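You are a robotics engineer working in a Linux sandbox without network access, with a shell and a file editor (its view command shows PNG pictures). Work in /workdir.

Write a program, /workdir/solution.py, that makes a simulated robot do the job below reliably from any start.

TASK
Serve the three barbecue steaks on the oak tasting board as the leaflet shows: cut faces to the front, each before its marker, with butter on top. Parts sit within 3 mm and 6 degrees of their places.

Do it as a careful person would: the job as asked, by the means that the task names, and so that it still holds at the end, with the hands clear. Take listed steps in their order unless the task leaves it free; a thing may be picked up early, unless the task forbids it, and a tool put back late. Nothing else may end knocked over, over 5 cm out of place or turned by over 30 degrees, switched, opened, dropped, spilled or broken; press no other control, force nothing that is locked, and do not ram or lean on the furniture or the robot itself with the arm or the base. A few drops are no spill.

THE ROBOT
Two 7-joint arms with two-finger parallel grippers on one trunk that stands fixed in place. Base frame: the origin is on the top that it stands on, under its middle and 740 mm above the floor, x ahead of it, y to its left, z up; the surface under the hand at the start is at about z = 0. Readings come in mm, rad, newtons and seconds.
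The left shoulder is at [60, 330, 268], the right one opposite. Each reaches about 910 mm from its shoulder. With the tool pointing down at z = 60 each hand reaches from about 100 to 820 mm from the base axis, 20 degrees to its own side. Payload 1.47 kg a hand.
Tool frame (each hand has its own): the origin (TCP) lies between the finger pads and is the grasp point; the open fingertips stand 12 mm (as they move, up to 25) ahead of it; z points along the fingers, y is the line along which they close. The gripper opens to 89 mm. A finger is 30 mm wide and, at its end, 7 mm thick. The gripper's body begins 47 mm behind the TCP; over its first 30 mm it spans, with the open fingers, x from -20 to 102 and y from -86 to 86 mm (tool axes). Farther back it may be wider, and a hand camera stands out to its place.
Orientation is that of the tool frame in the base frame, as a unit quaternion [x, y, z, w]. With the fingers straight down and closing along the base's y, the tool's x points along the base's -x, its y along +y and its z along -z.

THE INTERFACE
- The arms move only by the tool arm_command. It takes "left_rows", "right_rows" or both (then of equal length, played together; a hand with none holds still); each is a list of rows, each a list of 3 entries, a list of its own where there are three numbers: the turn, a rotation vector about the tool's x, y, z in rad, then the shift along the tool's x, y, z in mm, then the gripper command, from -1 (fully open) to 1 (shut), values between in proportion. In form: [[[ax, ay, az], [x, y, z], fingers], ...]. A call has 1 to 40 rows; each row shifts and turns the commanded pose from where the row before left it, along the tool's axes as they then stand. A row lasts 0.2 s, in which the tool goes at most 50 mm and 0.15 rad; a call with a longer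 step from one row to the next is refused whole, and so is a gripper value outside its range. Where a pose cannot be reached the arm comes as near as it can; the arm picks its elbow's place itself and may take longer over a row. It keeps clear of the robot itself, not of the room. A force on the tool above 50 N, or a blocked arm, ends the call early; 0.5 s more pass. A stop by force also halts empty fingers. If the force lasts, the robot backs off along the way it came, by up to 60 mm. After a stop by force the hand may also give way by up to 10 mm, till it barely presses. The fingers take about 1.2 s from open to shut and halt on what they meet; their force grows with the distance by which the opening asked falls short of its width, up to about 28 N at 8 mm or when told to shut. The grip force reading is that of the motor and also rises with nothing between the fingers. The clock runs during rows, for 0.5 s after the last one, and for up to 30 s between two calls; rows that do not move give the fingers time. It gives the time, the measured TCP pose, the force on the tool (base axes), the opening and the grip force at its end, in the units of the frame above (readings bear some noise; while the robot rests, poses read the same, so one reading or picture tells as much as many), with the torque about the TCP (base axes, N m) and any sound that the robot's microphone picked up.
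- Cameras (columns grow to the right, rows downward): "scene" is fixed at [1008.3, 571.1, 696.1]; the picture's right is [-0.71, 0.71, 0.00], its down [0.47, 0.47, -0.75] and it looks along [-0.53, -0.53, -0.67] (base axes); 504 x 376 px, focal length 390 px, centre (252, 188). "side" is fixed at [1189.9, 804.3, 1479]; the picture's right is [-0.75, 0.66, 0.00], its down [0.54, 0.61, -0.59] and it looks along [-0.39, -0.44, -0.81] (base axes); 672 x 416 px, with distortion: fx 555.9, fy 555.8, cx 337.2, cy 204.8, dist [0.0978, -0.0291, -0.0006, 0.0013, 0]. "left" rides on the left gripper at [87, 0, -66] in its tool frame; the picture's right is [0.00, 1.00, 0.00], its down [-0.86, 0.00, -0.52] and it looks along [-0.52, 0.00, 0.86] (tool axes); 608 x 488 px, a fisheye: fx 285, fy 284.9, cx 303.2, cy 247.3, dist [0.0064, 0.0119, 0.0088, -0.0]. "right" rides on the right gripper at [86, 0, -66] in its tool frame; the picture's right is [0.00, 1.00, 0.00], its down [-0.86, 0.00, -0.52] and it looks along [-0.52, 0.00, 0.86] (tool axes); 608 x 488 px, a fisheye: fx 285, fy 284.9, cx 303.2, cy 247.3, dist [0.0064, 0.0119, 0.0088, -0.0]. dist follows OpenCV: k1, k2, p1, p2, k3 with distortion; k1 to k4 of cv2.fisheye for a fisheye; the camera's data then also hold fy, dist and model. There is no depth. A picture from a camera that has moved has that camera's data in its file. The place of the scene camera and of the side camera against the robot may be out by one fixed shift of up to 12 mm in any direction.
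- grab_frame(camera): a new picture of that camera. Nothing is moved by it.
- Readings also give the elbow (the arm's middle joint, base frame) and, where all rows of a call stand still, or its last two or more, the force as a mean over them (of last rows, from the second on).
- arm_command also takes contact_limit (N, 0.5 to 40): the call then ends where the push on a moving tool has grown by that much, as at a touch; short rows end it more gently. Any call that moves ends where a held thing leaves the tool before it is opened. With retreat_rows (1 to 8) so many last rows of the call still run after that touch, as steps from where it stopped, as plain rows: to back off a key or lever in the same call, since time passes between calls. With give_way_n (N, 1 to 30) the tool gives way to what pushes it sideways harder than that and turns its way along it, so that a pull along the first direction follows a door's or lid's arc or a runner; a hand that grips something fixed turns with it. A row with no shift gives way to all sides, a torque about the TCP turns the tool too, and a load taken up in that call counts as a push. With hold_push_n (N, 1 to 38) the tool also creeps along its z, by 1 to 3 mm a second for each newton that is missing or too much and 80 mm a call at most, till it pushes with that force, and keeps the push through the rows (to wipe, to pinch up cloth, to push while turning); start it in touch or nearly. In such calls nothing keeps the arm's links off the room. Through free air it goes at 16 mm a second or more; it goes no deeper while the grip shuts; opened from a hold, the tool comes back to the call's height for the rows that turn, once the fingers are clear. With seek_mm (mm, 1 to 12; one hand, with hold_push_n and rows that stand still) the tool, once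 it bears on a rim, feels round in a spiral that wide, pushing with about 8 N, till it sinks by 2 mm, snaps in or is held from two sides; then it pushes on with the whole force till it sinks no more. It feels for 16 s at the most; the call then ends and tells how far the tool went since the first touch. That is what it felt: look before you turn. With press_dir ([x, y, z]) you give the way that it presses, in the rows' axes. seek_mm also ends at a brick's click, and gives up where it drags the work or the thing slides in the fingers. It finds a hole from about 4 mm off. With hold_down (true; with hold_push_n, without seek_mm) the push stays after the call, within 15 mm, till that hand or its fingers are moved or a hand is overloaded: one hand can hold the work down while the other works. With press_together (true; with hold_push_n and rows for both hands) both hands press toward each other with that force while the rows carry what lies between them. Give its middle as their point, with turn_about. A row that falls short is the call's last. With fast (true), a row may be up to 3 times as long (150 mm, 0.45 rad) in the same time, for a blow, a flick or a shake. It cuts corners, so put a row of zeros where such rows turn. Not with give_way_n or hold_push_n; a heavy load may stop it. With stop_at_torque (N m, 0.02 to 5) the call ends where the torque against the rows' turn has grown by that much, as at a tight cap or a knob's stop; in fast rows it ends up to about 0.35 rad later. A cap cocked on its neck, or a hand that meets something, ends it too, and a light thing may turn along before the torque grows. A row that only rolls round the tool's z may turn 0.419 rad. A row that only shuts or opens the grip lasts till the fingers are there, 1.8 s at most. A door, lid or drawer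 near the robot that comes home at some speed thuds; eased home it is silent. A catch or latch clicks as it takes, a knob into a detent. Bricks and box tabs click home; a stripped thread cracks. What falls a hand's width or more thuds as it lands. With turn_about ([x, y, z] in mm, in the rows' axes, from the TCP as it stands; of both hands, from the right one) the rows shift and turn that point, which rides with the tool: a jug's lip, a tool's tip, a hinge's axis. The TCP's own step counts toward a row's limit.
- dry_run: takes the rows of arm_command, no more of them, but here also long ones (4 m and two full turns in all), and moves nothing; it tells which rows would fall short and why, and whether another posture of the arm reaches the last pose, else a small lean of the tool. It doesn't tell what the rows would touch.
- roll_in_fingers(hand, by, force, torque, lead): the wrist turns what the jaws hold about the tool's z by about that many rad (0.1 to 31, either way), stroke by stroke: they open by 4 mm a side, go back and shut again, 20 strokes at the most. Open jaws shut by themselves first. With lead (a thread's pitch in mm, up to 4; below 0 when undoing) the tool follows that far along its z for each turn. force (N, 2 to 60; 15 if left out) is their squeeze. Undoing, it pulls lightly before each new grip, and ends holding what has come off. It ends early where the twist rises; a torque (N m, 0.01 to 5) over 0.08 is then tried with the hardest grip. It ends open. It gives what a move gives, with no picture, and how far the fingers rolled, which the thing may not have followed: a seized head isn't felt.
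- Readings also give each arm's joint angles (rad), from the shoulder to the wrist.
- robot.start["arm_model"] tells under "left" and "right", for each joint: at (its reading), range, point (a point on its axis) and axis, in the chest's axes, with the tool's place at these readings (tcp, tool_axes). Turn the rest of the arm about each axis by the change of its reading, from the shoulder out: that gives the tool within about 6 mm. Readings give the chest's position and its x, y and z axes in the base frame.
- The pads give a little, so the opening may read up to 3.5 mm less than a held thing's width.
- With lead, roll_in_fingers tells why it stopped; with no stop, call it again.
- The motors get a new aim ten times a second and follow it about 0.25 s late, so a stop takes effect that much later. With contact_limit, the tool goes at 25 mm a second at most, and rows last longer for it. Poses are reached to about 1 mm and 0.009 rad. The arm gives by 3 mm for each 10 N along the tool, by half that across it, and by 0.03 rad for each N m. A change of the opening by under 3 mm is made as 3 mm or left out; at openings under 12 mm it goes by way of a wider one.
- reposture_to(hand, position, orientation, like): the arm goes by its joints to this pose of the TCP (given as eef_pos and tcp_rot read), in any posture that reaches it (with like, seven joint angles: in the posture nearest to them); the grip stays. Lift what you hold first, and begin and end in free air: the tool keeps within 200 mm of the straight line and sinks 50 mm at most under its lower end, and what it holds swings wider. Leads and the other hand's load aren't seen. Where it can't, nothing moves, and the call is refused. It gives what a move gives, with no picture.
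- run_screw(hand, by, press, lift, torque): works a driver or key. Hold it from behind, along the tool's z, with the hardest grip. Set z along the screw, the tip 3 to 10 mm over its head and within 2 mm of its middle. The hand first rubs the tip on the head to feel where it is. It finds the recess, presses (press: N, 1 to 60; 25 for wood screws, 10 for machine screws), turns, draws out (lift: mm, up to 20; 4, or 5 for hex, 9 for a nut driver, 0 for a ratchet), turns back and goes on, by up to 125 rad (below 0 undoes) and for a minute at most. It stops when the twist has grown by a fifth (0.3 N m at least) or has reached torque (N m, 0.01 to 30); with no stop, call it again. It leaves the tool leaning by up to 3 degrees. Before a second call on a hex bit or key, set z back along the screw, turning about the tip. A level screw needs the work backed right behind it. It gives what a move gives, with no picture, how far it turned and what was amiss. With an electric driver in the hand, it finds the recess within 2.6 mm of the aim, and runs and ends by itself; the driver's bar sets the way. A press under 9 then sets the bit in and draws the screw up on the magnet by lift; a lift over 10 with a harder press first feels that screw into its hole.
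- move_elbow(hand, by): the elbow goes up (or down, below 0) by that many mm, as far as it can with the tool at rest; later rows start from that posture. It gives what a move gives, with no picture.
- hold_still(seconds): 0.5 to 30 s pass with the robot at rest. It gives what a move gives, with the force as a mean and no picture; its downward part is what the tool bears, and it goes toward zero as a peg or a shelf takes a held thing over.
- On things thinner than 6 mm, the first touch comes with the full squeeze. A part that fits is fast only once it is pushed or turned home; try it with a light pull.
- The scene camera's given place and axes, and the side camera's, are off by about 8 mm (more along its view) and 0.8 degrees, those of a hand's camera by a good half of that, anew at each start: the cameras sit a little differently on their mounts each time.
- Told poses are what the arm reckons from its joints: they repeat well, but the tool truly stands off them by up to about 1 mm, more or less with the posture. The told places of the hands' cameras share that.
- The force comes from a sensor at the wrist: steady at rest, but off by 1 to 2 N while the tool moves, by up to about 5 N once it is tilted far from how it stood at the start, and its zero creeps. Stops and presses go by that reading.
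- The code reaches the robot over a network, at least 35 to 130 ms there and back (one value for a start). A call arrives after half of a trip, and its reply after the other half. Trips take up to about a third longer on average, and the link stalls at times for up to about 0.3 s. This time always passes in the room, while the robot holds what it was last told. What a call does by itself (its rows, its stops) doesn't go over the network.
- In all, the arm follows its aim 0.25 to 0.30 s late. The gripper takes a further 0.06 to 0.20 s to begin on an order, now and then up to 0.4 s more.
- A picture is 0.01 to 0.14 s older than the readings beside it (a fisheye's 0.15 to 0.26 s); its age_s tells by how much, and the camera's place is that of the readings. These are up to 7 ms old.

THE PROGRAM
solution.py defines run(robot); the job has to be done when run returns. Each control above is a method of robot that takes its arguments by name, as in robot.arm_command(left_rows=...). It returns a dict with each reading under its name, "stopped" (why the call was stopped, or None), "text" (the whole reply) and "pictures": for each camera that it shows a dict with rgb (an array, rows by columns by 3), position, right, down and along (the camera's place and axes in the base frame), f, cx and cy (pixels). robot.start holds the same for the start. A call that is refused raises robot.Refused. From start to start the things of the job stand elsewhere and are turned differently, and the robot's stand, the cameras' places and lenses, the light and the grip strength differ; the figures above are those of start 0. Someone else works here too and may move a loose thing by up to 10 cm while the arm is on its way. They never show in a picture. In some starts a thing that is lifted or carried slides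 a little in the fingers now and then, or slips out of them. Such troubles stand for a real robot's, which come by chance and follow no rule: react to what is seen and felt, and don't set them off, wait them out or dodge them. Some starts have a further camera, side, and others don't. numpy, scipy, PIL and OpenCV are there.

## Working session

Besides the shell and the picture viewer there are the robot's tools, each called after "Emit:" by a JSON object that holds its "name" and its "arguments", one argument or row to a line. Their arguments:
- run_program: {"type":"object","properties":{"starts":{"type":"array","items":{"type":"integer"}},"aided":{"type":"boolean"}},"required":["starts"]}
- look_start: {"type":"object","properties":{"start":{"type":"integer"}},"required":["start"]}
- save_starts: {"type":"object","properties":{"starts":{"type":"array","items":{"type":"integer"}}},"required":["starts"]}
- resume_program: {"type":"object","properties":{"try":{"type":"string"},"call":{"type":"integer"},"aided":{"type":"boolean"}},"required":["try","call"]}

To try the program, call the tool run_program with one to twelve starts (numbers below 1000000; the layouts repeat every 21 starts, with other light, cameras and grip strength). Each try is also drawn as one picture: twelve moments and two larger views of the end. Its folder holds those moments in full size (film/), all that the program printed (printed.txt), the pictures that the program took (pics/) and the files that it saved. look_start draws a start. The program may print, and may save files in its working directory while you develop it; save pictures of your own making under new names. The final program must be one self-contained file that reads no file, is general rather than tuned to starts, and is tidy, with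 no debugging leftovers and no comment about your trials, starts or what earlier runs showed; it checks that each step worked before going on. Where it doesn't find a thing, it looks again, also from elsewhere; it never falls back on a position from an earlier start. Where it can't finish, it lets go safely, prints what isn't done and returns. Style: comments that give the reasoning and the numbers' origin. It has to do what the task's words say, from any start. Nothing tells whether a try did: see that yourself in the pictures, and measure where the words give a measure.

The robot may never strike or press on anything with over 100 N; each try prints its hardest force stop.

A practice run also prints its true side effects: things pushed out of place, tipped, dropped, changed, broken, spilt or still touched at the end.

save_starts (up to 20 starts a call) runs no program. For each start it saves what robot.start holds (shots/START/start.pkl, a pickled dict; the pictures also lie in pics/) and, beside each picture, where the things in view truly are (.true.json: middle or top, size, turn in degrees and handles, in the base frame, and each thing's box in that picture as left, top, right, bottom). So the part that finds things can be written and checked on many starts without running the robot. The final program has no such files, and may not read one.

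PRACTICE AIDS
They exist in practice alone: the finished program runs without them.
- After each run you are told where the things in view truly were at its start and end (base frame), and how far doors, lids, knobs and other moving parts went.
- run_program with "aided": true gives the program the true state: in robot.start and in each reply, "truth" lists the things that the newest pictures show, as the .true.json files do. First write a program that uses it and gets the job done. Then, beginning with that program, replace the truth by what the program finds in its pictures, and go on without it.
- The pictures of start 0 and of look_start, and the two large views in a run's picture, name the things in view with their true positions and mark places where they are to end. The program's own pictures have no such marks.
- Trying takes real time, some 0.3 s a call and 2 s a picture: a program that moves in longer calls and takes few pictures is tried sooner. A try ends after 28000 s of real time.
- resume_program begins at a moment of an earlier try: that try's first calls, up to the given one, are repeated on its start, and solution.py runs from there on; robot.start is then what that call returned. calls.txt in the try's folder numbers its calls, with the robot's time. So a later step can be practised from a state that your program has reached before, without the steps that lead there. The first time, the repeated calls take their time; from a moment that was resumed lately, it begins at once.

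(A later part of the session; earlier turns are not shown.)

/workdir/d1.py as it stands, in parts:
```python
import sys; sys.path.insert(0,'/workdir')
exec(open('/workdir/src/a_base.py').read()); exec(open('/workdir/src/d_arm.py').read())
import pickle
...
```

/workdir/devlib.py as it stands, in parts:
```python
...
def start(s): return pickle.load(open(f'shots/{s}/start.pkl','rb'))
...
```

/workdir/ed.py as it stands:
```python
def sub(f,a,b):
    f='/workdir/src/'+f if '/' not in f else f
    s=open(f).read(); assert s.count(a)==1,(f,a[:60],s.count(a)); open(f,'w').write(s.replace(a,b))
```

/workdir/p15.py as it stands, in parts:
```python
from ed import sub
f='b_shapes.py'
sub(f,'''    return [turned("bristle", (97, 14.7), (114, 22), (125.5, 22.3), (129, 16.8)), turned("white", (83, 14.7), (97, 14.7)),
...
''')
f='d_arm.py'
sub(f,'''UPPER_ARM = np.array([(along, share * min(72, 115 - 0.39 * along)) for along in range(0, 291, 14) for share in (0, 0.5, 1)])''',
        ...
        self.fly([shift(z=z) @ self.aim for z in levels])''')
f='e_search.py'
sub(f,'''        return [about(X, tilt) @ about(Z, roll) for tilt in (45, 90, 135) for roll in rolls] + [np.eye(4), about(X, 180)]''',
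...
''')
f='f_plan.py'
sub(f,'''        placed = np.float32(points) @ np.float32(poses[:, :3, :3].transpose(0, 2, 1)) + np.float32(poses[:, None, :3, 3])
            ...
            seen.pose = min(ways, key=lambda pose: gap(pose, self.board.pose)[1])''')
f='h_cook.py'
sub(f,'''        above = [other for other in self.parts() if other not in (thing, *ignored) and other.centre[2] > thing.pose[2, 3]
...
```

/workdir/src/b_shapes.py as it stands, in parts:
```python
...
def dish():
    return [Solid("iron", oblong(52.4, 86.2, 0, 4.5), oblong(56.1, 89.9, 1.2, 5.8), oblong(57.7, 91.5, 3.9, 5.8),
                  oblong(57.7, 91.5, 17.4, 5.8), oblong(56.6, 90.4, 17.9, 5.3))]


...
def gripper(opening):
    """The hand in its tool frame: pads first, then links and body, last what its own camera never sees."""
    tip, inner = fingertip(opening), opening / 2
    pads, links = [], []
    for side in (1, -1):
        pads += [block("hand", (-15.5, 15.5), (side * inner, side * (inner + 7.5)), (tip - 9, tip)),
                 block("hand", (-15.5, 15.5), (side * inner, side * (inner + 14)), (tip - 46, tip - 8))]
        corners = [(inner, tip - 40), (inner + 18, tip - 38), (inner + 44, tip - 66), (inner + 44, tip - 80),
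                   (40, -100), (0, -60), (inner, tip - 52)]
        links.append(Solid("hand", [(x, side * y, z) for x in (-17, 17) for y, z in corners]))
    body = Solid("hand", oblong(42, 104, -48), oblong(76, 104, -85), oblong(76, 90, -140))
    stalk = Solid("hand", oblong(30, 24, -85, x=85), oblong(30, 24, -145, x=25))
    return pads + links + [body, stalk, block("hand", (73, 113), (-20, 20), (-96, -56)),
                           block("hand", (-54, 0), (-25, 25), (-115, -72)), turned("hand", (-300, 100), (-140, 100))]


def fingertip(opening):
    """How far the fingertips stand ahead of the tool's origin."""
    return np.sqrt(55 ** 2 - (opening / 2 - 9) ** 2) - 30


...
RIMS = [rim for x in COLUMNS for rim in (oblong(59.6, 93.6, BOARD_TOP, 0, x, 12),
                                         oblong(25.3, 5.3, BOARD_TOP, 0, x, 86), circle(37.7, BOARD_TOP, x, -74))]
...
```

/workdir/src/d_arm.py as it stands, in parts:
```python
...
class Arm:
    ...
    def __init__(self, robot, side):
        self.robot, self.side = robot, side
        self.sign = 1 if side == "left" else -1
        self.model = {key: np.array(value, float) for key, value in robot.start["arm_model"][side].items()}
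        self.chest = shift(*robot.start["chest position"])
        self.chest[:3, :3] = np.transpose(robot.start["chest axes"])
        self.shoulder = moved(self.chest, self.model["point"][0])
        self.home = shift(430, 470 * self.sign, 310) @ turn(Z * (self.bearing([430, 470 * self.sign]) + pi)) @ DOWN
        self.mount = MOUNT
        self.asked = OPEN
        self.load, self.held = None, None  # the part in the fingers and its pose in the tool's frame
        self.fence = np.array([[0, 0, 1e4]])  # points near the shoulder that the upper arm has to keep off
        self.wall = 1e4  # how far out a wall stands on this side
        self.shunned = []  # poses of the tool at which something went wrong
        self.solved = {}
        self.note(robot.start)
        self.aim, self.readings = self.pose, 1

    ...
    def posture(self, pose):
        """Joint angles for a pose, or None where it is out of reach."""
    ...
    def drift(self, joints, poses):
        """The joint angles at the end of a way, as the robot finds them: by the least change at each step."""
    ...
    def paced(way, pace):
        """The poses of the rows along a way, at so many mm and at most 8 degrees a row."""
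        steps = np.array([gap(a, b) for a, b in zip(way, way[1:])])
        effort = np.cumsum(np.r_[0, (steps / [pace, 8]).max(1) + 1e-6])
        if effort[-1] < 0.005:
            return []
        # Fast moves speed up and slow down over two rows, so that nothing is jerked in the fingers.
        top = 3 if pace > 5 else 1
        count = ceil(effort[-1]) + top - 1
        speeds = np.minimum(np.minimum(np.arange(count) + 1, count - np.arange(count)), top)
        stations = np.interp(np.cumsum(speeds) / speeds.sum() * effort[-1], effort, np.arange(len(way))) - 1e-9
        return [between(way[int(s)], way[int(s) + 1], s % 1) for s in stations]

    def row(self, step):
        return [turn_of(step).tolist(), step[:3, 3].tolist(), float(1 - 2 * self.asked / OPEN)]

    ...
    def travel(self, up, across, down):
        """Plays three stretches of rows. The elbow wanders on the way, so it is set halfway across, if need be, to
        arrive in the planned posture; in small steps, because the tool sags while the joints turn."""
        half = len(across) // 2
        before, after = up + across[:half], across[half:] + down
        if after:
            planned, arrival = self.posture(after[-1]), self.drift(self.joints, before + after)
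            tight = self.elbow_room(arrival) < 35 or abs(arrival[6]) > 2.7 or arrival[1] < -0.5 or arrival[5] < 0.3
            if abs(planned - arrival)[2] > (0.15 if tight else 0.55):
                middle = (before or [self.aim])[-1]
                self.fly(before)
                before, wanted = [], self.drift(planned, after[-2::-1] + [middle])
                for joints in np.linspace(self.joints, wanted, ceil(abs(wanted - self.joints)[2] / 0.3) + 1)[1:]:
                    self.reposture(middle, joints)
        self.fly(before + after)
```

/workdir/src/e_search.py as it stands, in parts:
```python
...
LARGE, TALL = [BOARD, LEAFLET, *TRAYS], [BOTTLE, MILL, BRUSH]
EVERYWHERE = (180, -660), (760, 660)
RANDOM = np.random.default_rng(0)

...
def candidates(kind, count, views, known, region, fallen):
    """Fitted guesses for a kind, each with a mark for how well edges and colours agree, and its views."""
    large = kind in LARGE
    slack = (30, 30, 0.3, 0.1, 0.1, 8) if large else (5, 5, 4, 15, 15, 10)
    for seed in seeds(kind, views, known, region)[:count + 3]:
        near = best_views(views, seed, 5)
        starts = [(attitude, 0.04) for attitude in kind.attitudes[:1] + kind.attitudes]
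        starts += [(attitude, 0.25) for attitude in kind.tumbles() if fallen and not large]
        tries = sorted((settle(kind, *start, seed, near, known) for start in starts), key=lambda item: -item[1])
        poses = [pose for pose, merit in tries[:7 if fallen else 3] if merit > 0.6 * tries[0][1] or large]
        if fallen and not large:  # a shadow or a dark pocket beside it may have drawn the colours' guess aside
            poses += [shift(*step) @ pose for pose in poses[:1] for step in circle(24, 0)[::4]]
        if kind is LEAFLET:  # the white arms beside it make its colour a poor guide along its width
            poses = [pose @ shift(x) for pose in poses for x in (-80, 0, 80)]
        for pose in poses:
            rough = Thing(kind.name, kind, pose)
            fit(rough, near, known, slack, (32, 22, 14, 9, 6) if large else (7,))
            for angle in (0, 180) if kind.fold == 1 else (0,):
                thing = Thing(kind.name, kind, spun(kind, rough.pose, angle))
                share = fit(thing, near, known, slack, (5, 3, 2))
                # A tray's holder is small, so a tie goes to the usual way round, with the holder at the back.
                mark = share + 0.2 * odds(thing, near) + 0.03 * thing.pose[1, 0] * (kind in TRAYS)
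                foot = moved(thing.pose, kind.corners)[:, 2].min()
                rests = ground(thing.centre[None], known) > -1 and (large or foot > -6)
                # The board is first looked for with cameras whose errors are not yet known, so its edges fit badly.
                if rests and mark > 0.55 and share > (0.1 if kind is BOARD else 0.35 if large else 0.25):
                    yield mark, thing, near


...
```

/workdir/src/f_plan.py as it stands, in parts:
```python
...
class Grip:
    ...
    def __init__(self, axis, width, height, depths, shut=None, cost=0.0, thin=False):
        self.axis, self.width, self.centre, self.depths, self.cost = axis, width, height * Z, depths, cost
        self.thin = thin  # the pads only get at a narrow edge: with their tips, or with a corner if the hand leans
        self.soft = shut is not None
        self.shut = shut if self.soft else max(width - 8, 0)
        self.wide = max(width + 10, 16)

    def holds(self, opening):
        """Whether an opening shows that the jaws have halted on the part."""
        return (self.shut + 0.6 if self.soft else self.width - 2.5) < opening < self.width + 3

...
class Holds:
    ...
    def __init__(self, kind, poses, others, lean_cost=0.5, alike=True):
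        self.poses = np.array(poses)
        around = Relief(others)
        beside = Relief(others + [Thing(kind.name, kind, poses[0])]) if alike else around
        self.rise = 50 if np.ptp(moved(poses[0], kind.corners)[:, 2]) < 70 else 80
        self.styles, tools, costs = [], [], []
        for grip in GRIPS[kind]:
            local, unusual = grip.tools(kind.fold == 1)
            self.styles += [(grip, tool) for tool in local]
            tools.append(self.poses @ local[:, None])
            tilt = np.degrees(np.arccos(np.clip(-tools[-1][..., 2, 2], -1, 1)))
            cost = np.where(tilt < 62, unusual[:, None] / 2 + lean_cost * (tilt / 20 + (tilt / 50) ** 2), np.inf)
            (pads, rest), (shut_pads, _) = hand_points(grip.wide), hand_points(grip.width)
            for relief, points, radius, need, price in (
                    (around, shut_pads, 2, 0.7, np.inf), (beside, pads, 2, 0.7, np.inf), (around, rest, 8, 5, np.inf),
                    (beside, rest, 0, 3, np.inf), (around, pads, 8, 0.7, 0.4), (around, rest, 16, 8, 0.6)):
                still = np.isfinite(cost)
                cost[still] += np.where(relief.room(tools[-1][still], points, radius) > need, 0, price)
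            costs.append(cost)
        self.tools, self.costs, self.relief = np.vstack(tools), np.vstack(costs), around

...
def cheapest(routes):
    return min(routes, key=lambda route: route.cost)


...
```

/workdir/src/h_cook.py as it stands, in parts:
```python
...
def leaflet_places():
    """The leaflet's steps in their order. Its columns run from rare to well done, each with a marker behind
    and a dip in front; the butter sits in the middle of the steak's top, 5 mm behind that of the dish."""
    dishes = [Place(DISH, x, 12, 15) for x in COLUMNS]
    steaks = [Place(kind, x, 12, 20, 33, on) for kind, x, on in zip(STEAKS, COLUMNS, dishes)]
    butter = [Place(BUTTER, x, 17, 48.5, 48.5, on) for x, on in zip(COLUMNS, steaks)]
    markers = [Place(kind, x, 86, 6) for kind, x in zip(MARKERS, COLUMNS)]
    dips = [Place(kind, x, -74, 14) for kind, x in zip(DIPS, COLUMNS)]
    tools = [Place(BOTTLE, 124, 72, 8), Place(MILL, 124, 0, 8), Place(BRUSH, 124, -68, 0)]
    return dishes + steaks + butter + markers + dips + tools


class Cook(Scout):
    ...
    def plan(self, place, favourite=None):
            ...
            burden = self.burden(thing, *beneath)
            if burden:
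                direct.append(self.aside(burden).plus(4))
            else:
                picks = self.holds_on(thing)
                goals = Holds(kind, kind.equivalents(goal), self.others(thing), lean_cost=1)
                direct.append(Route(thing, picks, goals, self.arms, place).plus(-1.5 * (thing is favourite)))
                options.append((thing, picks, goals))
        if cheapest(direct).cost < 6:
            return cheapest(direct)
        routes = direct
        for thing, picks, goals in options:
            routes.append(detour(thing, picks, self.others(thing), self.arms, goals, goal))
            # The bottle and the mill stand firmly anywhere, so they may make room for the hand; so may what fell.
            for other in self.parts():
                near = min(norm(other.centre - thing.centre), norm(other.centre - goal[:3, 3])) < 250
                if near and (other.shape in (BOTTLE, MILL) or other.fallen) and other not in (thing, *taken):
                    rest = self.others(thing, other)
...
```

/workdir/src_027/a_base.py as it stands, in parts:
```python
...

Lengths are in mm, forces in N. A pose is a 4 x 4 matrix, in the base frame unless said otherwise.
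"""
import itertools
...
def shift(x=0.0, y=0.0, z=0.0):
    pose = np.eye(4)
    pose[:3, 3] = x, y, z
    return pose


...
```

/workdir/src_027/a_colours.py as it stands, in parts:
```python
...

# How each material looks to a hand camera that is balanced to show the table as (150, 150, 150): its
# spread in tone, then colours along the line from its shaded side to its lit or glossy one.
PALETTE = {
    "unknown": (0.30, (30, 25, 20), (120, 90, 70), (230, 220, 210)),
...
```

```bash
cd /workdir && cat > p16.py <<'EOF'
from ed import sub
sub('a_base.py','''Lengths are in mm, forces in N. A pose is a 4 x 4 matrix, in the base frame unless said otherwise.
''','''Every thing on the table has a small model of convex, coloured pieces. The hand cameras, calibrated on the board,
find the things by their colours and then fit the models' edges to the pictures. For each of the leaflet's places
the planner picks an arm and a grip that clear everything else, with a stop on a free spot if a part has to be
stood up or taken anew. Each part is looked at before it is taken, while it hangs over its place and after it is
let go; what is lost is looked for, and what sits wrongly is served again.

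Lengths are in mm, forces in N. A pose is a 4 x 4 matrix, in the base frame unless said otherwise.
''')
sub('a_colours.py','''# How each material looks to a hand camera that is balanced to show the table as (150, 150, 150): its
# spread in tone, then colours along the line from its shaded side to its lit or glossy one.
''','''# How each material looks to a hand camera that is balanced to show the table as (150, 150, 150): its spread in
# tone, then colours along the line from its shaded side to its lit or glossy one, sampled from such pictures.
''')
sub('b_shapes.py','''    """The hand in its tool frame: pads first, then links and body, last what its own camera never sees."""
''','''    """The hand in its tool frame, sized after the robot's description and the hand's own pictures: pads first,
    then links and body, last what its own camera never sees."""
''')
sub('b_shapes.py','''    """How far the fingertips stand ahead of the tool's origin."""
''','''    """How far the fingertips stand ahead of the tool's origin. They swing on links, from 12 mm when open to 25."""
''')
sub('d_arm.py','''        self.home = shift(''','''        # At rest the hand waits high over its own end of the table, out of the other arm's way.
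        self.home = shift(''')
sub('d_arm.py','''        """The poses of the rows along a way, at so many mm and at most 8 degrees a row."""''',
'''        """The poses of the rows along a way, at so many mm and at most 8 degrees a row (0.15 rad are allowed)."""''')
sub('d_arm.py','''        if after:
            planned, arrival = self.posture(after[-1]), self.drift(self.joints, before + after)
''','''        if after and (planned := self.posture(after[-1])) is not None:
            arrival = self.drift(self.joints, before + after)
''')
sub('e_search.py','''EVERYWHERE = (180, -660), (760, 660)
''','''EVERYWHERE = (180, -660), (760, 660)  # the table's top in front of the robot, as far as the hands reach
''')
sub('e_search.py','''                # The board is first looked for with cameras whose errors are not yet known, so its edges fit badly.
''','''                # A right guess has about half of its edges or more, a wrong one only some by chance. The board is
                # first looked for with cameras whose errors are not yet known, so its edges fit badly.
''')
sub('f_plan.py','''        self.shut = shut if self.soft else max(width - 8, 0)
''','''        self.shut = shut if self.soft else max(width - 8, 0)  # 8 mm short of the width gives the full squeeze
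''')
sub('f_plan.py','''        """Whether an opening shows that the jaws have halted on the part."""''',
'''        """Whether an opening shows that the jaws have halted on the part; the pads give by a few mm."""''')
sub('f_plan.py','''            for relief, points, radius, need, price in (
''','''            # The first four clearances are a must; the last two, which are wider, are only worth a little.
            for relief, points, radius, need, price in (
''')
sub('h_cook.py','''    """The leaflet's steps in their order. Its columns run from rare to well done, each with a marker behind
    and a dip in front; the butter sits in the middle of the steak's top, 5 mm behind that of the dish."""
''','''    """The leaflet's steps in their order. Its columns run from rare to well done, each with a marker behind
    and a dip in front; the butter sits in the middle of the steak's top, 5 mm behind that of the dish.
    The places are the middles of the pockets in RIMS, at the heights at which the parts rest in them."""
''')
sub('h_cook.py','''        if cheapest(direct).cost < 6:
''','''        if cheapest(direct).cost < 6:  # a dearer route leans the hand by some 45 degrees or more
''')
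EOF
python p16.py && python build.py final && awk 'length>120 {print FNR": "$0}' solution.py; python unused.py; grep -nE "log\(|dev|open\(|start [0-9]|trial|earlier|debug|TODO|pickle|truth" solution.py; python - <<'EOF'
import re
s=open('/workdir/solution.py').read()
import tokenize,io
for t in tokenize.generate_tokens(io.StringIO(s).readline):
    if t.type==tokenize.COMMENT and '-----' not in t.string: print(t.start[0],t.string)
EOF
```

```text
2031 lines
['run']
attrs never read {'found', 'weight'}
139:    return np.log((np.asarray(rgb, np.float32) + 6) / 156) @ np.float32([[1 / 3, 1, 0], [1 / 3, -1, -1], [1 / 3, 0, 1]])
159:    return np.log(np.float32(table) + 0.1 * table[0] + 1e-6, dtype=np.float32)
93 # fingers down, closing along y, camera looking along +x
98 # How each material looks to a hand camera that is balanced to show the table as (150, 150, 150): its spread in
99 # tone, then colours along the line from its shaded side to its lit or glossy one, sampled from such pictures.
134 # what shadow does to a tone: only the room's warm light is left
158 # Highlights, prints and blurred borders let any material look like anything now and then.
217 # a low-discrepancy sequence
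249 # Every shape has its origin in the middle of its foot, z up and its front toward -y. The sizes were
250 # measured by fitting these models to close pictures from the hand cameras.
327 # Rims of the board's pockets, as they lie in its top; the front of the board is toward -y.
368 # seen from close by since it was last touched
369 # it was missed since it was last put down, so it may lie in any way
370 # tries to take it since it was last moved
408 # Points along the leaflet's top edge and the upper halves of its sides.
415 # pictures are searched at a third of their resolution
466 # The table is grey and everything else here is warmer, so bluer misfits get the benefit of doubt.
485 # The leaflet shows pictures of the very things that are looked for, and the cloth has their red.
535 # Of a board, only the edges of its top face: those at its foot are blurred by shadows.
556 # pixels for each mm
576 # A wall is darker than the top beside it, unless that is in the hand's shadow; any other edge has the
577 # thing's colour on its inner side.
621 # a glimpse proves little
629 # Till now the camera's own error shifts the board by 10 mm and more, and it may be taken the wrong way round.
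642 # The joints place the tool within 0.4 mm; the board lies flat on the top, which is at z = 0.
656 # The camera on its stalk as the robot's description gives it; the survey finds how it really sits.
658 # The upper arm is about 47 mm thick round these points (along it, toward the other arm): it bulges at the shoulder.
673 # At rest the hand waits high over its own end of the table, out of the other arm's way.
677 # the part in the fingers and its pose in the tool's frame
678 # points near the shoulder that the upper arm has to keep off
679 # how far out a wall stands on this side
680 # poses of the tool at which something went wrong
740 # The arm is straight with its wrist 649 mm from the shoulder; the wrist flips where joint 6 is zero.
800 # Fast moves speed up and slow down over two rows, so that nothing is jerked in the fingers.
860 # A fisheye picture is up to 0.26 s old, so the arm has to have rested that long.
917 # as a fold: the same at every turn
932 # Things of one shape are looked for together and then told apart by their colours.
936 # the table's top in front of the robot, as far as the hands reach
985 # One level is just over what lies there, the other near the top of a thing that stands in a holder.
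990 # wide areas of the colour are something else
1010 # The leaflet stands at the back, to be read from the front.
1016 # it may stand in a holder or pocket, not on it
1050 # a shadow or a dark pocket beside it may have drawn the colours' guess aside
1052 # the white arms beside it make its colour a poor guide along its width
1060 # A tray's holder is small, so a tie goes to the usual way round, with the holder at the back.
1064 # A right guess has about half of its edges or more, a wrong one only some by chance. The board is
1065 # first looked for with cameras whose errors are not yet known, so its edges fit badly.
1137 # Shadows shade the face smoothly; only the flecks are darker than their near surroundings.
1201 # the pads only get at a narrow edge: with their tips, or with a corner if the hand leans
1203 # 8 mm short of the width gives the full squeeze
1222 # A deep grip lets a part slide a long way before it is lost, but the fingertips have to stay above the pocket or
1223 # the dish's rim when the part is seated. Steak and butter dent from 7 N on, so the jaws are asked for only a little
1224 # less than their width, which squeezes them with about 5 N. The later grips serve for parts that lie on their side.
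1256 # The first four clearances are a must; the last two, which are wider, are only worth a little.
1327 # An arm has the most ways to hold a part about 480 mm from its shoulder.
1346 # what setting a part down and taking it again costs, as much as leaning the hand by 15 degrees
1365 # Butter and steak are too low to be laid flat by a leaning hand, but they fall flat from 40 degrees.
1378 # at a heading that may need yet another move
1380 # Set down just as it leans, it falls into one of its usual ways of lying, with room all round it.
1478 # One smooth hump: no steeper than 45 degrees, and with no dips.
1541 # the table's right end stands against a wall
1605 # Filled pockets no longer tell which way round it lies, but nobody turns it right round.
1634 # From afar, a small part's tilt can be taken wrongly, so it is also looked for afresh.
1640 # Glossy parts mirror the board and the hand casts a shadow, so colours count only where they flatly disagree.
1674 # The task allows 3 mm and 6 degrees. Part of that is kept for the error of seeing, less where a pocket
1675 # leaves the part under a mm of play anyway.
1749 # a dearer route leans the hand by some 45 degrees or more
1754 # The bottle and the mill stand firmly anywhere, so they may make room for the hand; so may what fell.
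1779 # An edge of 4 mm leaves no room for errors in height, so the fingertips feel for what it lies on. They
1780 # reach a mm farther as they close.
1788 # The jaws have centred the part and turned its faces square to them.
1805 # z as nearly downward as the jaws allow
1831 # Soft food is brought to its height and no farther; anything else till it is felt to rest.
1833 # Feeling round would turn a marker that is held by its edges; it is tapped down beside its slot instead.
1842 # A firm push lets the rounded foot find its way; it stays under what would slide the board.
1858 # From a little way back, the part's foot is not seen against the rim that it has to enter.
1870 # On a free spot, an early touch only shows a slide that the camera missed.
1887 # a slide that was seen wrongly must not spoil the next attempt
1927 # The pads cling to a part better than the table does, if they press a good deal harder than it weighs.
1949 # the plan only wavers between equally good grips
1989 # what fell may have struck something
```

```bash
cd /workdir && cp -r src src_028 && cp solution.py v/solution_028.txt && ls runs/019_start106 runs/019_start106/film; ls runs/019_start106/pics | tail -8; ls runs/019_start106/pics | wc -l; cat runs/019_start106/printed.txt; df -h /workdir | tail -1; ls drop.json 2>&1
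```

```text
runs/019_start106:
calls.txt
film
film.png
pics
printed.txt
solution.py

runs/019_start106/film:
00_0s.png
01_40s.png
02_76s.png
03_149s.png
04_208s.png
05_289s.png
06_398s.png
07_544s.png
08_748s.png
09_875s.png
10_1024s.png
11_1155s.png
810_left.json
810_left.png
813_left.json
813_left.png
817_left.json
817_left.png
820_left.json
820_left.png
250
All parts are in their places.
/dev/vda        252G  8.3G   73G  11% /
ls: cannot access 'drop.json': No such file or directory
```

Emit:
{"name": "run_program", "arguments": {
  "starts": [300,301,302,303,304,305,306,307,308,309]
}}

```text
start 300: the program ran to its end; ended at 1350 s after 869 calls; force stops 0; side effects: none; picture: runs/028_start300/film.png
truly, at the start (base frame, mm): oak tasting board middle [536.0, -14.0, 11.0], turned 90.0 degrees; cast iron dish middle [499.0, -478.0, 14.0], turned 141.0 degrees; rare steak middle [550.0, 320.0, 24.0], turned 90.0 degrees; herb butter round middle [673.0, 185.0, 12.0], turned 2.0 degrees; rare marker middle [415.0, -240.0, 43.0], turned 90.0 degrees; barbecue sauce dip middle [613.0, -348.0, 25.0], turned 15.0 degrees; cast iron dish middle [512.0, -320.0, 18.0], turned 90.0 degrees; medium steak middle [550.0, 400.0, 24.0], turned 90.0 degrees; herb butter round middle [590.0, 249.0, 16.0], turned -141.0 degrees; medium marker middle [415.0, -400.0, 43.0], turned 90.0 degrees; chili flakes dip middle [625.0, -240.0, 25.0], turned 90.0 degrees; cast iron dish middle [512.0, -240.0, 18.0], turned 90.0 degrees; well done steak middle [523.0, 240.0, 24.0], turned 9.0 degrees; herb butter round middle [635.0, 372.0, 16.0], turned 118.0 degrees; well done marker middle [415.0, -320.0, 43.0], turned 90.0 degrees; horseradish dip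 middle [658.0, -410.0, 25.0], turned -2.0 degrees
truly, at the end (base frame, mm): oak tasting board middle [536.0, -14.0, 11.0], turned 90.0 degrees; cast iron dish middle [523.0, 23.0, 24.0], turned 90.0 degrees; rare steak middle [526.0, -136.0, 34.0], turned 91.0 degrees; herb butter round middle [518.0, 22.0, 55.0], turned -162.0 degrees; rare marker middle [450.0, -137.0, 38.0], turned 90.0 degrees; barbecue sauce dip middle [610.0, -136.0, 30.0], turned 41.0 degrees; cast iron dish middle [524.0, -136.0, 24.0], turned 90.0 degrees; medium steak middle [526.0, -56.0, 34.0], turned 91.0 degrees; herb butter round middle [519.0, -57.0, 55.0], turned -170.0 degrees; medium marker middle [450.0, -56.0, 38.0], turned -90.0 degrees; chili flakes dip middle [609.0, -55.0, 30.0], turned 112.0 degrees; cast iron dish middle [524.0, -56.0, 24.0], turned 90.0 degrees; well done steak middle [523.0, 23.0, 34.0], turned 91.0 degrees; herb butter round middle [520.0, -137.0, 55.0], turned 77.0 degrees; well done marker middle [450.0, 24.0, 38.0], turned 90.0 degrees; horseradish dip middle [610.0, 25.0, 30.0], turned 28.0 degrees
All parts are in their places.

start 301: the program ran to its end; ended at 1359 s after 851 calls; force stops 0; side effects: none; picture: runs/028_start301/film.png
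truly, at the start (base frame, mm): oak tasting board middle [505.0, -9.0, 11.0], turned 16.0 degrees; cast iron dish middle [531.0, -420.0, 18.0], turned 1.0 degrees; rare steak middle [575.0, 309.0, 24.0], turned 90.0 degrees; herb butter round middle [646.0, 192.0, 16.0], turned -133.0 degrees; rare marker middle [416.0, -250.0, 43.0], turned 90.0 degrees; barbecue sauce dip middle [605.0, -345.0, 25.0], turned 98.0 degrees; cast iron dish middle [513.0, -330.0, 18.0], turned 90.0 degrees; medium steak middle [588.0, 402.0, 24.0], turned -52.0 degrees; herb butter round middle [683.0, 279.0, 16.0], turned -130.0 degrees; medium marker middle [416.0, -410.0, 43.0], turned 90.0 degrees; chili flakes dip middle [635.0, -275.0, 25.0], turned 13.0 degrees; cast iron dish middle [513.0, -250.0, 18.0], turned 90.0 degrees; well done steak middle [575.0, 229.0, 24.0], turned 90.0 degrees; herb butter round middle [511.0, 401.0, 16.0], turned 28.0 degrees; well done marker middle [416.0, -330.0, 43.0], turned 90.0 degrees; horseradish dip middle [697.0, -395.0, 21.0], turned -32.0 degrees
truly, at the end (base frame, mm): oak tasting board middle [505.0, -9.0, 11.0], turned 16.0 degrees; cast iron dish middle [462.0, -9.0, 24.0], turned -165.0 degrees; rare steak middle [384.0, -31.0, 34.0], turned 15.0 degrees; herb butter round middle [384.0, -26.0, 55.0], turned -174.0 degrees; rare marker middle [365.0, 40.0, 38.0], turned 15.0 degrees; barbecue sauce dip middle [407.0, -113.0, 30.0], turned -172.0 degrees; cast iron dish middle [539.0, 13.0, 24.0], turned -165.0 degrees; medium steak middle [461.0, -9.0, 34.0], turned 15.0 degrees; herb butter round middle [537.0, 17.0, 55.0], turned -179.0 degrees; medium marker middle [441.0, 62.0, 38.0], turned -165.0 degrees; chili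 flakes dip middle [485.0, -92.0, 30.0], turned 86.0 degrees; cast iron dish middle [385.0, -30.0, 24.0], turned -164.0 degrees; well done steak middle [539.0, 12.0, 34.0], turned 15.0 degrees; herb butter round middle [462.0, -5.0, 55.0], turned -48.0 degrees; well done marker middle [519.0, 83.0, 38.0], turned 15.0 degrees; horseradish dip middle [562.0, -71.0, 30.0], turned 45.0 degrees
the butter slipped out of the fingers
the mill slipped out of the fingers
All parts are in their places.

start 302: the program ran to its end; ended at 1174 s after 747 calls; force stops 0; side effects: none; picture: runs/028_start302/film.png
truly, at the start (base frame, mm): oak tasting board middle [488.0, 0.0, 11.0], turned 92.0 degrees; cast iron dish middle [500.0, -454.0, 16.0], turned -5.0 degrees; rare steak middle [550.0, 320.0, 24.0], turned 90.0 degrees; herb butter round middle [649.0, 192.0, 11.0], turned 7.0 degrees; rare marker middle [415.0, -240.0, 43.0], turned 90.0 degrees; barbecue sauce dip middle [625.0, -320.0, 25.0], turned 90.0 degrees; cast iron dish middle [512.0, -320.0, 18.0], turned 90.0 degrees; medium steak middle [550.0, 400.0, 24.0], turned 90.0 degrees; herb butter round middle [688.0, 332.0, 12.0], turned -49.0 degrees; medium marker middle [415.0, -400.0, 43.0], turned 90.0 degrees; chili flakes dip middle [625.0, -240.0, 25.0], turned 90.0 degrees; cast iron dish middle [512.0, -240.0, 18.0], turned 90.0 degrees; well done steak middle [550.0, 240.0, 24.0], turned 90.0 degrees; herb butter round middle [649.0, 384.0, 16.0], turned -41.0 degrees; well done marker middle [415.0, -320.0, 43.0], turned 90.0 degrees; horseradish dip middle [581.0, -399.0, 25.0], turned -26.0 degrees
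truly, at the end (base frame, mm): oak tasting board middle [488.0, 0.0, 11.0], turned 92.0 degrees; cast iron dish middle [474.0, 37.0, 24.0], turned 92.0 degrees; rare steak middle [481.0, -122.0, 34.0], turned 92.0 degrees; herb butter round middle [473.0, -42.0, 55.0], turned 40.0 degrees; rare marker middle [406.0, -125.0, 38.0], turned 92.0 degrees; barbecue sauce dip middle [567.0, -119.0, 30.0], turned 118.0 degrees; cast iron dish middle [481.0, -122.0, 24.0], turned 92.0 degrees; medium steak middle [478.0, -42.0, 34.0], turned 92.0 degrees; herb butter round middle [470.0, 38.0, 55.0], turned -26.0 degrees; medium marker middle [404.0, -45.0, 38.0], turned -88.0 degrees; chili flakes dip middle [563.0, -39.0, 30.0], turned 104.0 degrees; cast iron dish middle [478.0, -42.0, 24.0], turned 92.0 degrees; well done steak middle [475.0, 37.0, 34.0], turned 92.0 degrees; herb butter round middle [476.0, -124.0, 55.0], turned -98.0 degrees; well done marker middle [401.0, 35.0, 38.0], turned 92.0 degrees; horseradish dip middle [561.0, 41.0, 30.0], turned 22.0 degrees
All parts are in their places.

start 303: the program ran to its end; ended at 1009 s after 653 calls; force stops 0; side effects: none; picture: runs/028_start303/film.png
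truly, at the start (base frame, mm): oak tasting board middle [516.0, 1.0, 11.0], turned 87.0 degrees; cast iron dish middle [497.0, -479.0, 14.0], turned -156.0 degrees; rare steak middle [550.0, 320.0, 24.0], turned 90.0 degrees; herb butter round middle [672.0, 185.0, 7.0], turned -32.0 degrees; rare marker middle [415.0, -240.0, 43.0], turned 90.0 degrees; barbecue sauce dip middle [607.0, -339.0, 25.0], turned -99.0 degrees; cast iron dish middle [512.0, -320.0, 18.0], turned 90.0 degrees; medium steak middle [550.0, 400.0, 24.0], turned 90.0 degrees; herb butter round middle [436.0, 318.0, 16.0], turned 109.0 degrees; medium marker middle [415.0, -400.0, 43.0], turned 90.0 degrees; chili flakes dip middle [601.0, -246.0, 25.0], turned 111.0 degrees; cast iron dish middle [512.0, -240.0, 18.0], turned 90.0 degrees; well done steak middle [550.0, 240.0, 24.0], turned 90.0 degrees; herb butter round middle [468.0, 387.0, 16.0], turned -157.0 degrees; well done marker middle [415.0, -320.0, 43.0], turned 90.0 degrees; horseradish dip middle [692.0, -233.0, 21.0], turned 76.0 degrees
truly, at the end (base frame, mm): oak tasting board middle [516.0, 1.0, 11.0], turned 87.0 degrees; cast iron dish middle [505.0, 40.0, 24.0], turned -94.0 degrees; rare steak middle [497.0, -120.0, 34.0], turned 87.0 degrees; herb butter round middle [497.0, -40.0, 55.0], turned 12.0 degrees; rare marker middle [422.0, -116.0, 38.0], turned 87.0 degrees; barbecue sauce dip middle [582.0, -125.0, 30.0], turned -74.0 degrees; cast iron dish middle [496.0, -120.0, 24.0], turned 86.0 degrees; medium steak middle [502.0, -40.0, 34.0], turned 87.0 degrees; herb butter round middle [491.0, -119.0, 55.0], turned 71.0 degrees; medium marker middle [428.0, -35.0, 38.0], turned -94.0 degrees; chili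 flakes dip middle [587.0, -45.0, 30.0], turned 116.0 degrees; cast iron dish middle [502.0, -40.0, 24.0], turned 87.0 degrees; well done steak middle [505.0, 39.0, 34.0], turned 87.0 degrees; herb butter round middle [501.0, 40.0, 55.0], turned -179.0 degrees; well done marker middle [432.0, 44.0, 38.0], turned 86.0 degrees; horseradish dip middle [591.0, 35.0, 30.0], turned 96.0 degrees
All parts are in their places.

start 304: the program ran to its end; ended at 1255 s after 819 calls; force stops 0; side effects: none; picture: runs/028_start304/film.png
truly, at the start (base frame, mm): oak tasting board middle [543.0, 14.0, 11.0], turned 91.0 degrees; cast iron dish middle [512.0, -400.0, 18.0], turned 90.0 degrees; rare steak middle [550.0, 320.0, 24.0], turned 90.0 degrees; herb butter round middle [471.0, 240.0, 16.0], turned 79.0 degrees; rare marker middle [415.0, -240.0, 43.0], turned 90.0 degrees; barbecue sauce dip middle [625.0, -320.0, 25.0], turned 90.0 degrees; cast iron dish middle [480.0, -325.0, 18.0], turned -84.0 degrees; medium steak middle [550.0, 400.0, 24.0], turned 90.0 degrees; herb butter round middle [452.0, 357.0, 16.0], turned -114.0 degrees; medium marker middle [415.0, -400.0, 43.0], turned 90.0 degrees; chili flakes dip middle [643.0, -386.0, 25.0], turned -88.0 degrees; cast iron dish middle [512.0, -240.0, 18.0], turned 90.0 degrees; well done steak middle [550.0, 240.0, 24.0], turned 90.0 degrees; herb butter round middle [621.0, 368.0, 16.0], turned 38.0 degrees; well done marker middle [415.0, -320.0, 43.0], turned 90.0 degrees; horseradish dip middle [637.0, -479.0, 16.0], turned -2.0 degrees
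truly, at the end (base frame, mm): oak tasting board middle [543.0, 14.0, 11.0], turned 91.0 degrees; cast iron dish middle [532.0, -28.0, 24.0], turned 91.0 degrees; rare steak middle [533.0, -108.0, 34.0], turned 91.0 degrees; herb butter round middle [529.0, -108.0, 55.0], turned 67.0 degrees; rare marker middle [459.0, -109.0, 38.0], turned 91.0 degrees; barbecue sauce dip middle [620.0, -105.0, 30.0], turned 134.0 degrees; cast iron dish middle [530.0, 52.0, 24.0], turned -89.0 degrees; medium steak middle [532.0, -28.0, 34.0], turned 91.0 degrees; herb butter round middle [526.0, 51.0, 55.0], turned -80.0 degrees; medium marker middle [459.0, -29.0, 38.0], turned -89.0 degrees; chili flakes dip middle [619.0, -25.0, 30.0], turned -54.0 degrees; cast iron dish middle [534.0, -108.0, 24.0], turned 91.0 degrees; well done steak middle [530.0, 52.0, 34.0], turned 92.0 degrees; herb butter round middle [527.0, -29.0, 55.0], turned 1.0 degrees; well done marker middle [457.0, 51.0, 38.0], turned 91.0 degrees; horseradish dip middle [617.0, 54.0, 30.0], turned 33.0 degrees
the mill is not where it was
All parts are in their places.

start 305: the program ran to its end; ended at 1057 s after 696 calls; force stops 0; side effects: none; picture: runs/028_start305/film.png
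truly, at the start (base frame, mm): oak tasting board middle [507.0, -6.0, 11.0], turned 85.0 degrees; cast iron dish middle [526.0, -403.0, 18.0], turned 87.0 degrees; rare steak middle [568.0, 313.0, 24.0], turned 96.0 degrees; herb butter round middle [688.0, 240.0, 11.0], turned 45.0 degrees; rare marker middle [436.0, -238.0, 43.0], turned 87.0 degrees; barbecue sauce dip middle [643.0, -328.0, 25.0], turned 87.0 degrees; cast iron dish middle [530.0, -323.0, 18.0], turned 87.0 degrees; medium steak middle [550.0, 400.0, 24.0], turned 90.0 degrees; herb butter round middle [481.0, 281.0, 16.0], turned -27.0 degrees; medium marker middle [429.0, -398.0, 43.0], turned 87.0 degrees; chili flakes dip middle [646.0, -248.0, 25.0], turned 87.0 degrees; cast iron dish middle [516.0, -238.0, 18.0], turned 103.0 degrees; well done steak middle [550.0, 240.0, 24.0], turned 90.0 degrees; herb butter round middle [469.0, 415.0, 16.0], turned 87.0 degrees; well done marker middle [433.0, -318.0, 43.0], turned 87.0 degrees; horseradish dip middle [651.0, -435.0, 25.0], turned 165.0 degrees
truly, at the end (base frame, mm): oak tasting board middle [507.0, -6.0, 11.0], turned 85.0 degrees; cast iron dish middle [498.0, 33.0, 24.0], turned 85.0 degrees; rare steak middle [485.0, -127.0, 34.0], turned 86.0 degrees; herb butter round middle [494.0, 33.0, 55.0], turned -30.0 degrees; rare marker middle [411.0, -120.0, 38.0], turned 85.0 degrees; barbecue sauce dip middle [570.0, -134.0, 30.0], turned 112.0 degrees; cast iron dish middle [491.0, -47.0, 24.0], turned 85.0 degrees; medium steak middle [491.0, -47.0, 34.0], turned 85.0 degrees; herb butter round middle [479.0, -127.0, 55.0], turned -53.0 degrees; medium marker middle [418.0, -41.0, 38.0], turned -95.0 degrees; chili flakes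 dip middle [577.0, -54.0, 30.0], turned 115.0 degrees; cast iron dish middle [485.0, -126.0, 24.0], turned 85.0 degrees; well done steak middle [498.0, 32.0, 34.0], turned 86.0 degrees; herb butter round middle [487.0, -48.0, 55.0], turned 32.0 degrees; well done marker middle [425.0, 39.0, 38.0], turned 85.0 degrees; horseradish dip middle [584.0, 26.0, 30.0], turned -146.0 degrees
All parts are in their places.

start 306: the program ran to its end; ended at 1172 s after 762 calls; force stops 0; side effects: none; picture: runs/028_start306/film.png
truly, at the start (base frame, mm): oak tasting board middle [540.0, -6.0, 11.0], turned 88.0 degrees; cast iron dish middle [492.0, -448.0, 17.0], turned -125.0 degrees; rare steak middle [550.0, 320.0, 24.0], turned 90.0 degrees; herb butter round middle [647.0, 439.0, 16.0], turned -78.0 degrees; rare marker middle [415.0, -240.0, 43.0], turned 90.0 degrees; barbecue sauce dip middle [625.0, -320.0, 25.0], turned 90.0 degrees; cast iron dish middle [512.0, -320.0, 18.0], turned 90.0 degrees; medium steak middle [550.0, 400.0, 24.0], turned 90.0 degrees; herb butter round middle [440.0, 323.0, 16.0], turned 116.0 degrees; medium marker middle [415.0, -400.0, 43.0], turned 90.0 degrees; chili flakes dip middle [597.0, -258.0, 25.0], turned -76.0 degrees; cast iron dish middle [512.0, -240.0, 18.0], turned 90.0 degrees; well done steak middle [550.0, 240.0, 24.0], turned 90.0 degrees; herb butter round middle [690.0, 297.0, 11.0], turned 80.0 degrees; well done marker middle [415.0, -320.0, 43.0], turned 90.0 degrees; horseradish dip middle [600.0, -475.0, 16.0], turned -115.0 degrees
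truly, at the end (base frame, mm): oak tasting board middle [540.0, -6.0, 11.0], turned 88.0 degrees; cast iron dish middle [529.0, 33.0, 24.0], turned -92.0 degrees; rare steak middle [523.0, -127.0, 34.0], turned 88.0 degrees; herb butter round middle [519.0, -127.0, 55.0], turned -130.0 degrees; rare marker middle [451.0, -125.0, 38.0], turned 88.0 degrees; barbecue sauce dip middle [609.0, -130.0, 30.0], turned 131.0 degrees; cast iron dish middle [524.0, -127.0, 24.0], turned 88.0 degrees; medium steak middle [526.0, -47.0, 34.0], turned 88.0 degrees; herb butter round middle [521.0, -47.0, 55.0], turned 164.0 degrees; medium marker middle [452.0, -45.0, 38.0], turned -93.0 degrees; chili flakes dip middle [612.0, -50.0, 30.0], turned -59.0 degrees; cast iron dish middle [527.0, -47.0, 24.0], turned 88.0 degrees; well done steak middle [530.0, 33.0, 34.0], turned 88.0 degrees; herb butter round middle [524.0, 32.0, 55.0], turned 69.0 degrees; well done marker middle [455.0, 35.0, 38.0], turned 88.0 degrees; horseradish dip middle [616.0, 30.0, 30.0], turned -68.0 degrees
All parts are in their places.

start 307: the program ran to its end; ended at 1200 s after 772 calls; force stops 0; side effects: none; picture: runs/028_start307/film.png
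truly, at the start (base frame, mm): oak tasting board middle [535.0, -3.0, 11.0], turned 94.0 degrees; cast iron dish middle [512.0, -400.0, 18.0], turned 90.0 degrees; rare steak middle [550.0, 320.0, 24.0], turned 90.0 degrees; herb butter round middle [675.0, 221.0, 16.0], turned -124.0 degrees; rare marker middle [415.0, -240.0, 43.0], turned 90.0 degrees; barbecue sauce dip middle [641.0, -323.0, 25.0], turned -73.0 degrees; cast iron dish middle [512.0, -320.0, 18.0], turned 90.0 degrees; medium steak middle [550.0, 400.0, 24.0], turned 90.0 degrees; herb butter round middle [450.0, 352.0, 16.0], turned 101.0 degrees; medium marker middle [415.0, -400.0, 43.0], turned 90.0 degrees; chili flakes dip middle [644.0, -249.0, 25.0], turned 80.0 degrees; cast iron dish middle [512.0, -240.0, 18.0], turned 90.0 degrees; well done steak middle [550.0, 240.0, 24.0], turned 90.0 degrees; herb butter round middle [354.0, 302.0, 7.0], turned -20.0 degrees; well done marker middle [415.0, -320.0, 43.0], turned 90.0 degrees; horseradish dip middle [600.0, -475.0, 16.0], turned 91.0 degrees
truly, at the end (base frame, mm): oak tasting board middle [532.0, -10.0, 11.0], turned 93.0 degrees; cast iron dish middle [522.0, -52.0, 24.0], turned 93.0 degrees; rare steak middle [526.0, -133.0, 34.0], turned 93.0 degrees; herb butter round middle [522.0, -133.0, 55.0], turned -160.0 degrees; rare marker middle [453.0, -136.0, 38.0], turned 93.0 degrees; barbecue sauce dip middle [612.0, -129.0, 30.0], turned -50.0 degrees; cast iron dish middle [525.0, -133.0, 24.0], turned 93.0 degrees; medium steak middle [522.0, -52.0, 34.0], turned 93.0 degrees; herb butter round middle [517.0, -53.0, 55.0], turned 122.0 degrees; medium marker middle [449.0, -57.0, 38.0], turned -87.0 degrees; chili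 flakes dip middle [608.0, -48.0, 30.0], turned 100.0 degrees; cast iron dish middle [518.0, 27.0, 24.0], turned 93.0 degrees; well done steak middle [518.0, 27.0, 34.0], turned 93.0 degrees; herb butter round middle [513.0, 25.0, 55.0], turned -46.0 degrees; well done marker middle [446.0, 23.0, 38.0], turned 93.0 degrees; horseradish dip middle [604.0, 31.0, 30.0], turned 153.0 degrees
the horseradish dip is not where it was
All parts are in their places.

start 308: the program ran to its end; ended at 1592 s after 989 calls; force stops 0; side effects: none; picture: runs/028_start308/film.png
truly, at the start (base frame, mm): oak tasting board middle [513.0, 40.0, 11.0], turned 88.0 degrees; cast iron dish middle [462.0, -350.0, 18.0], turned 90.0 degrees; rare steak middle [486.0, 381.0, 24.0], turned 95.0 degrees; herb butter round middle [560.0, 254.0, 16.0], turned 99.0 degrees; rare marker middle [365.0, -190.0, 43.0], turned 90.0 degrees; barbecue sauce dip middle [575.0, -297.0, 25.0], turned 35.0 degrees; cast iron dish middle [462.0, -270.0, 18.0], turned 90.0 degrees; medium steak middle [500.0, 450.0, 24.0], turned 90.0 degrees; herb butter round middle [582.0, 352.0, 16.0], turned 36.0 degrees; medium marker middle [365.0, -350.0, 43.0], turned 90.0 degrees; chili flakes dip middle [575.0, -190.0, 25.0], turned 90.0 degrees; cast iron dish middle [462.0, -190.0, 18.0], turned 90.0 degrees; well done steak middle [496.0, 263.0, 24.0], turned -95.0 degrees; herb butter round middle [573.0, 423.0, 16.0], turned -123.0 degrees; well done marker middle [365.0, -270.0, 43.0], turned 90.0 degrees; horseradish dip middle [488.0, -429.0, 16.0], turned -173.0 degrees
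truly, at the end (base frame, mm): oak tasting board middle [513.0, 29.0, 11.0], turned 88.0 degrees; cast iron dish middle [497.0, -93.0, 24.0], turned 88.0 degrees; rare steak middle [497.0, -93.0, 34.0], turned 88.0 degrees; herb butter round middle [492.0, -94.0, 55.0], turned 75.0 degrees; rare marker middle [424.0, -90.0, 38.0], turned 88.0 degrees; barbecue sauce dip middle [583.0, -96.0, 30.0], turned 51.0 degrees; cast iron dish middle [499.0, -14.0, 24.0], turned 88.0 degrees; medium steak middle [499.0, -13.0, 34.0], turned 88.0 degrees; herb butter round middle [497.0, 67.0, 55.0], turned -4.0 degrees; medium marker middle [426.0, -11.0, 38.0], turned -92.0 degrees; chili flakes dip middle [585.0, -15.0, 30.0], turned 96.0 degrees; cast iron dish middle [502.0, 67.0, 24.0], turned 88.0 degrees; well done steak middle [501.0, 68.0, 34.0], turned 88.0 degrees; herb butter round middle [495.0, -13.0, 55.0], turned -169.0 degrees; well done marker middle [429.0, 69.0, 38.0], turned -92.0 degrees; horseradish dip middle [587.0, 64.0, 30.0], turned -124.0 degrees
the rare steak slipped out of the fingers
the medium steak slipped out of the fingers
the well marker slipped out of the fingers
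the left arm stopped in row 4 (left hand): the held thing left the tool; the commanded pose is now the measured one
the mill was set down again
All parts are in their places.

start 309: the program ran to its end; ended at 1239 s after 767 calls; force stops 0; side effects: none; picture: runs/028_start309/film.png
truly, at the start (base frame, mm): oak tasting board middle [536.0, -8.0, 11.0], turned 93.0 degrees; cast iron dish middle [512.0, -400.0, 18.0], turned 90.0 degrees; rare steak middle [537.0, 334.0, 24.0], turned 96.0 degrees; herb butter round middle [654.0, 209.0, 12.0], turned 9.0 degrees; rare marker middle [415.0, -240.0, 43.0], turned 90.0 degrees; barbecue sauce dip middle [639.0, -304.0, 25.0], turned 178.0 degrees; cast iron dish middle [512.0, -320.0, 18.0], turned 90.0 degrees; medium steak middle [529.0, 413.0, 24.0], turned 96.0 degrees; herb butter round middle [652.0, 368.0, 16.0], turned 116.0 degrees; medium marker middle [415.0, -400.0, 43.0], turned 90.0 degrees; chili flakes dip middle [598.0, -388.0, 25.0], turned -88.0 degrees; cast iron dish middle [512.0, -240.0, 18.0], turned 90.0 degrees; well done steak middle [532.0, 235.0, 24.0], turned 111.0 degrees; herb butter round middle [642.0, 277.0, 16.0], turned -128.0 degrees; well done marker middle [415.0, -320.0, 43.0], turned 90.0 degrees; horseradish dip middle [587.0, -472.0, 16.0], turned -90.0 degrees
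truly, at the end (base frame, mm): oak tasting board middle [536.0, -8.0, 11.0], turned 93.0 degrees; cast iron dish middle [526.0, -51.0, 24.0], turned 93.0 degrees; rare steak middle [531.0, -132.0, 34.0], turned 93.0 degrees; herb butter round middle [517.0, 28.0, 55.0], turned -156.0 degrees; rare marker middle [456.0, -135.0, 38.0], turned 93.0 degrees; barbecue sauce dip middle [616.0, -126.0, 30.0], turned -164.0 degrees; cast iron dish middle [530.0, -131.0, 24.0], turned 93.0 degrees; medium steak middle [527.0, -51.0, 34.0], turned 93.0 degrees; herb butter round middle [521.0, -52.0, 55.0], turned 67.0 degrees; medium marker middle [452.0, -55.0, 38.0], turned -87.0 degrees; chili flakes dip middle [612.0, -46.0, 30.0], turned -53.0 degrees; cast iron dish middle [522.0, 30.0, 24.0], turned 93.0 degrees; well done steak middle [522.0, 29.0, 34.0], turned 93.0 degrees; herb butter round middle [526.0, -132.0, 55.0], turned -163.0 degrees; well done marker middle [448.0, 26.0, 38.0], turned 93.0 degrees; horseradish dip middle [607.0, 33.0, 30.0], turned -53.0 degrees
All parts are in their places.
```

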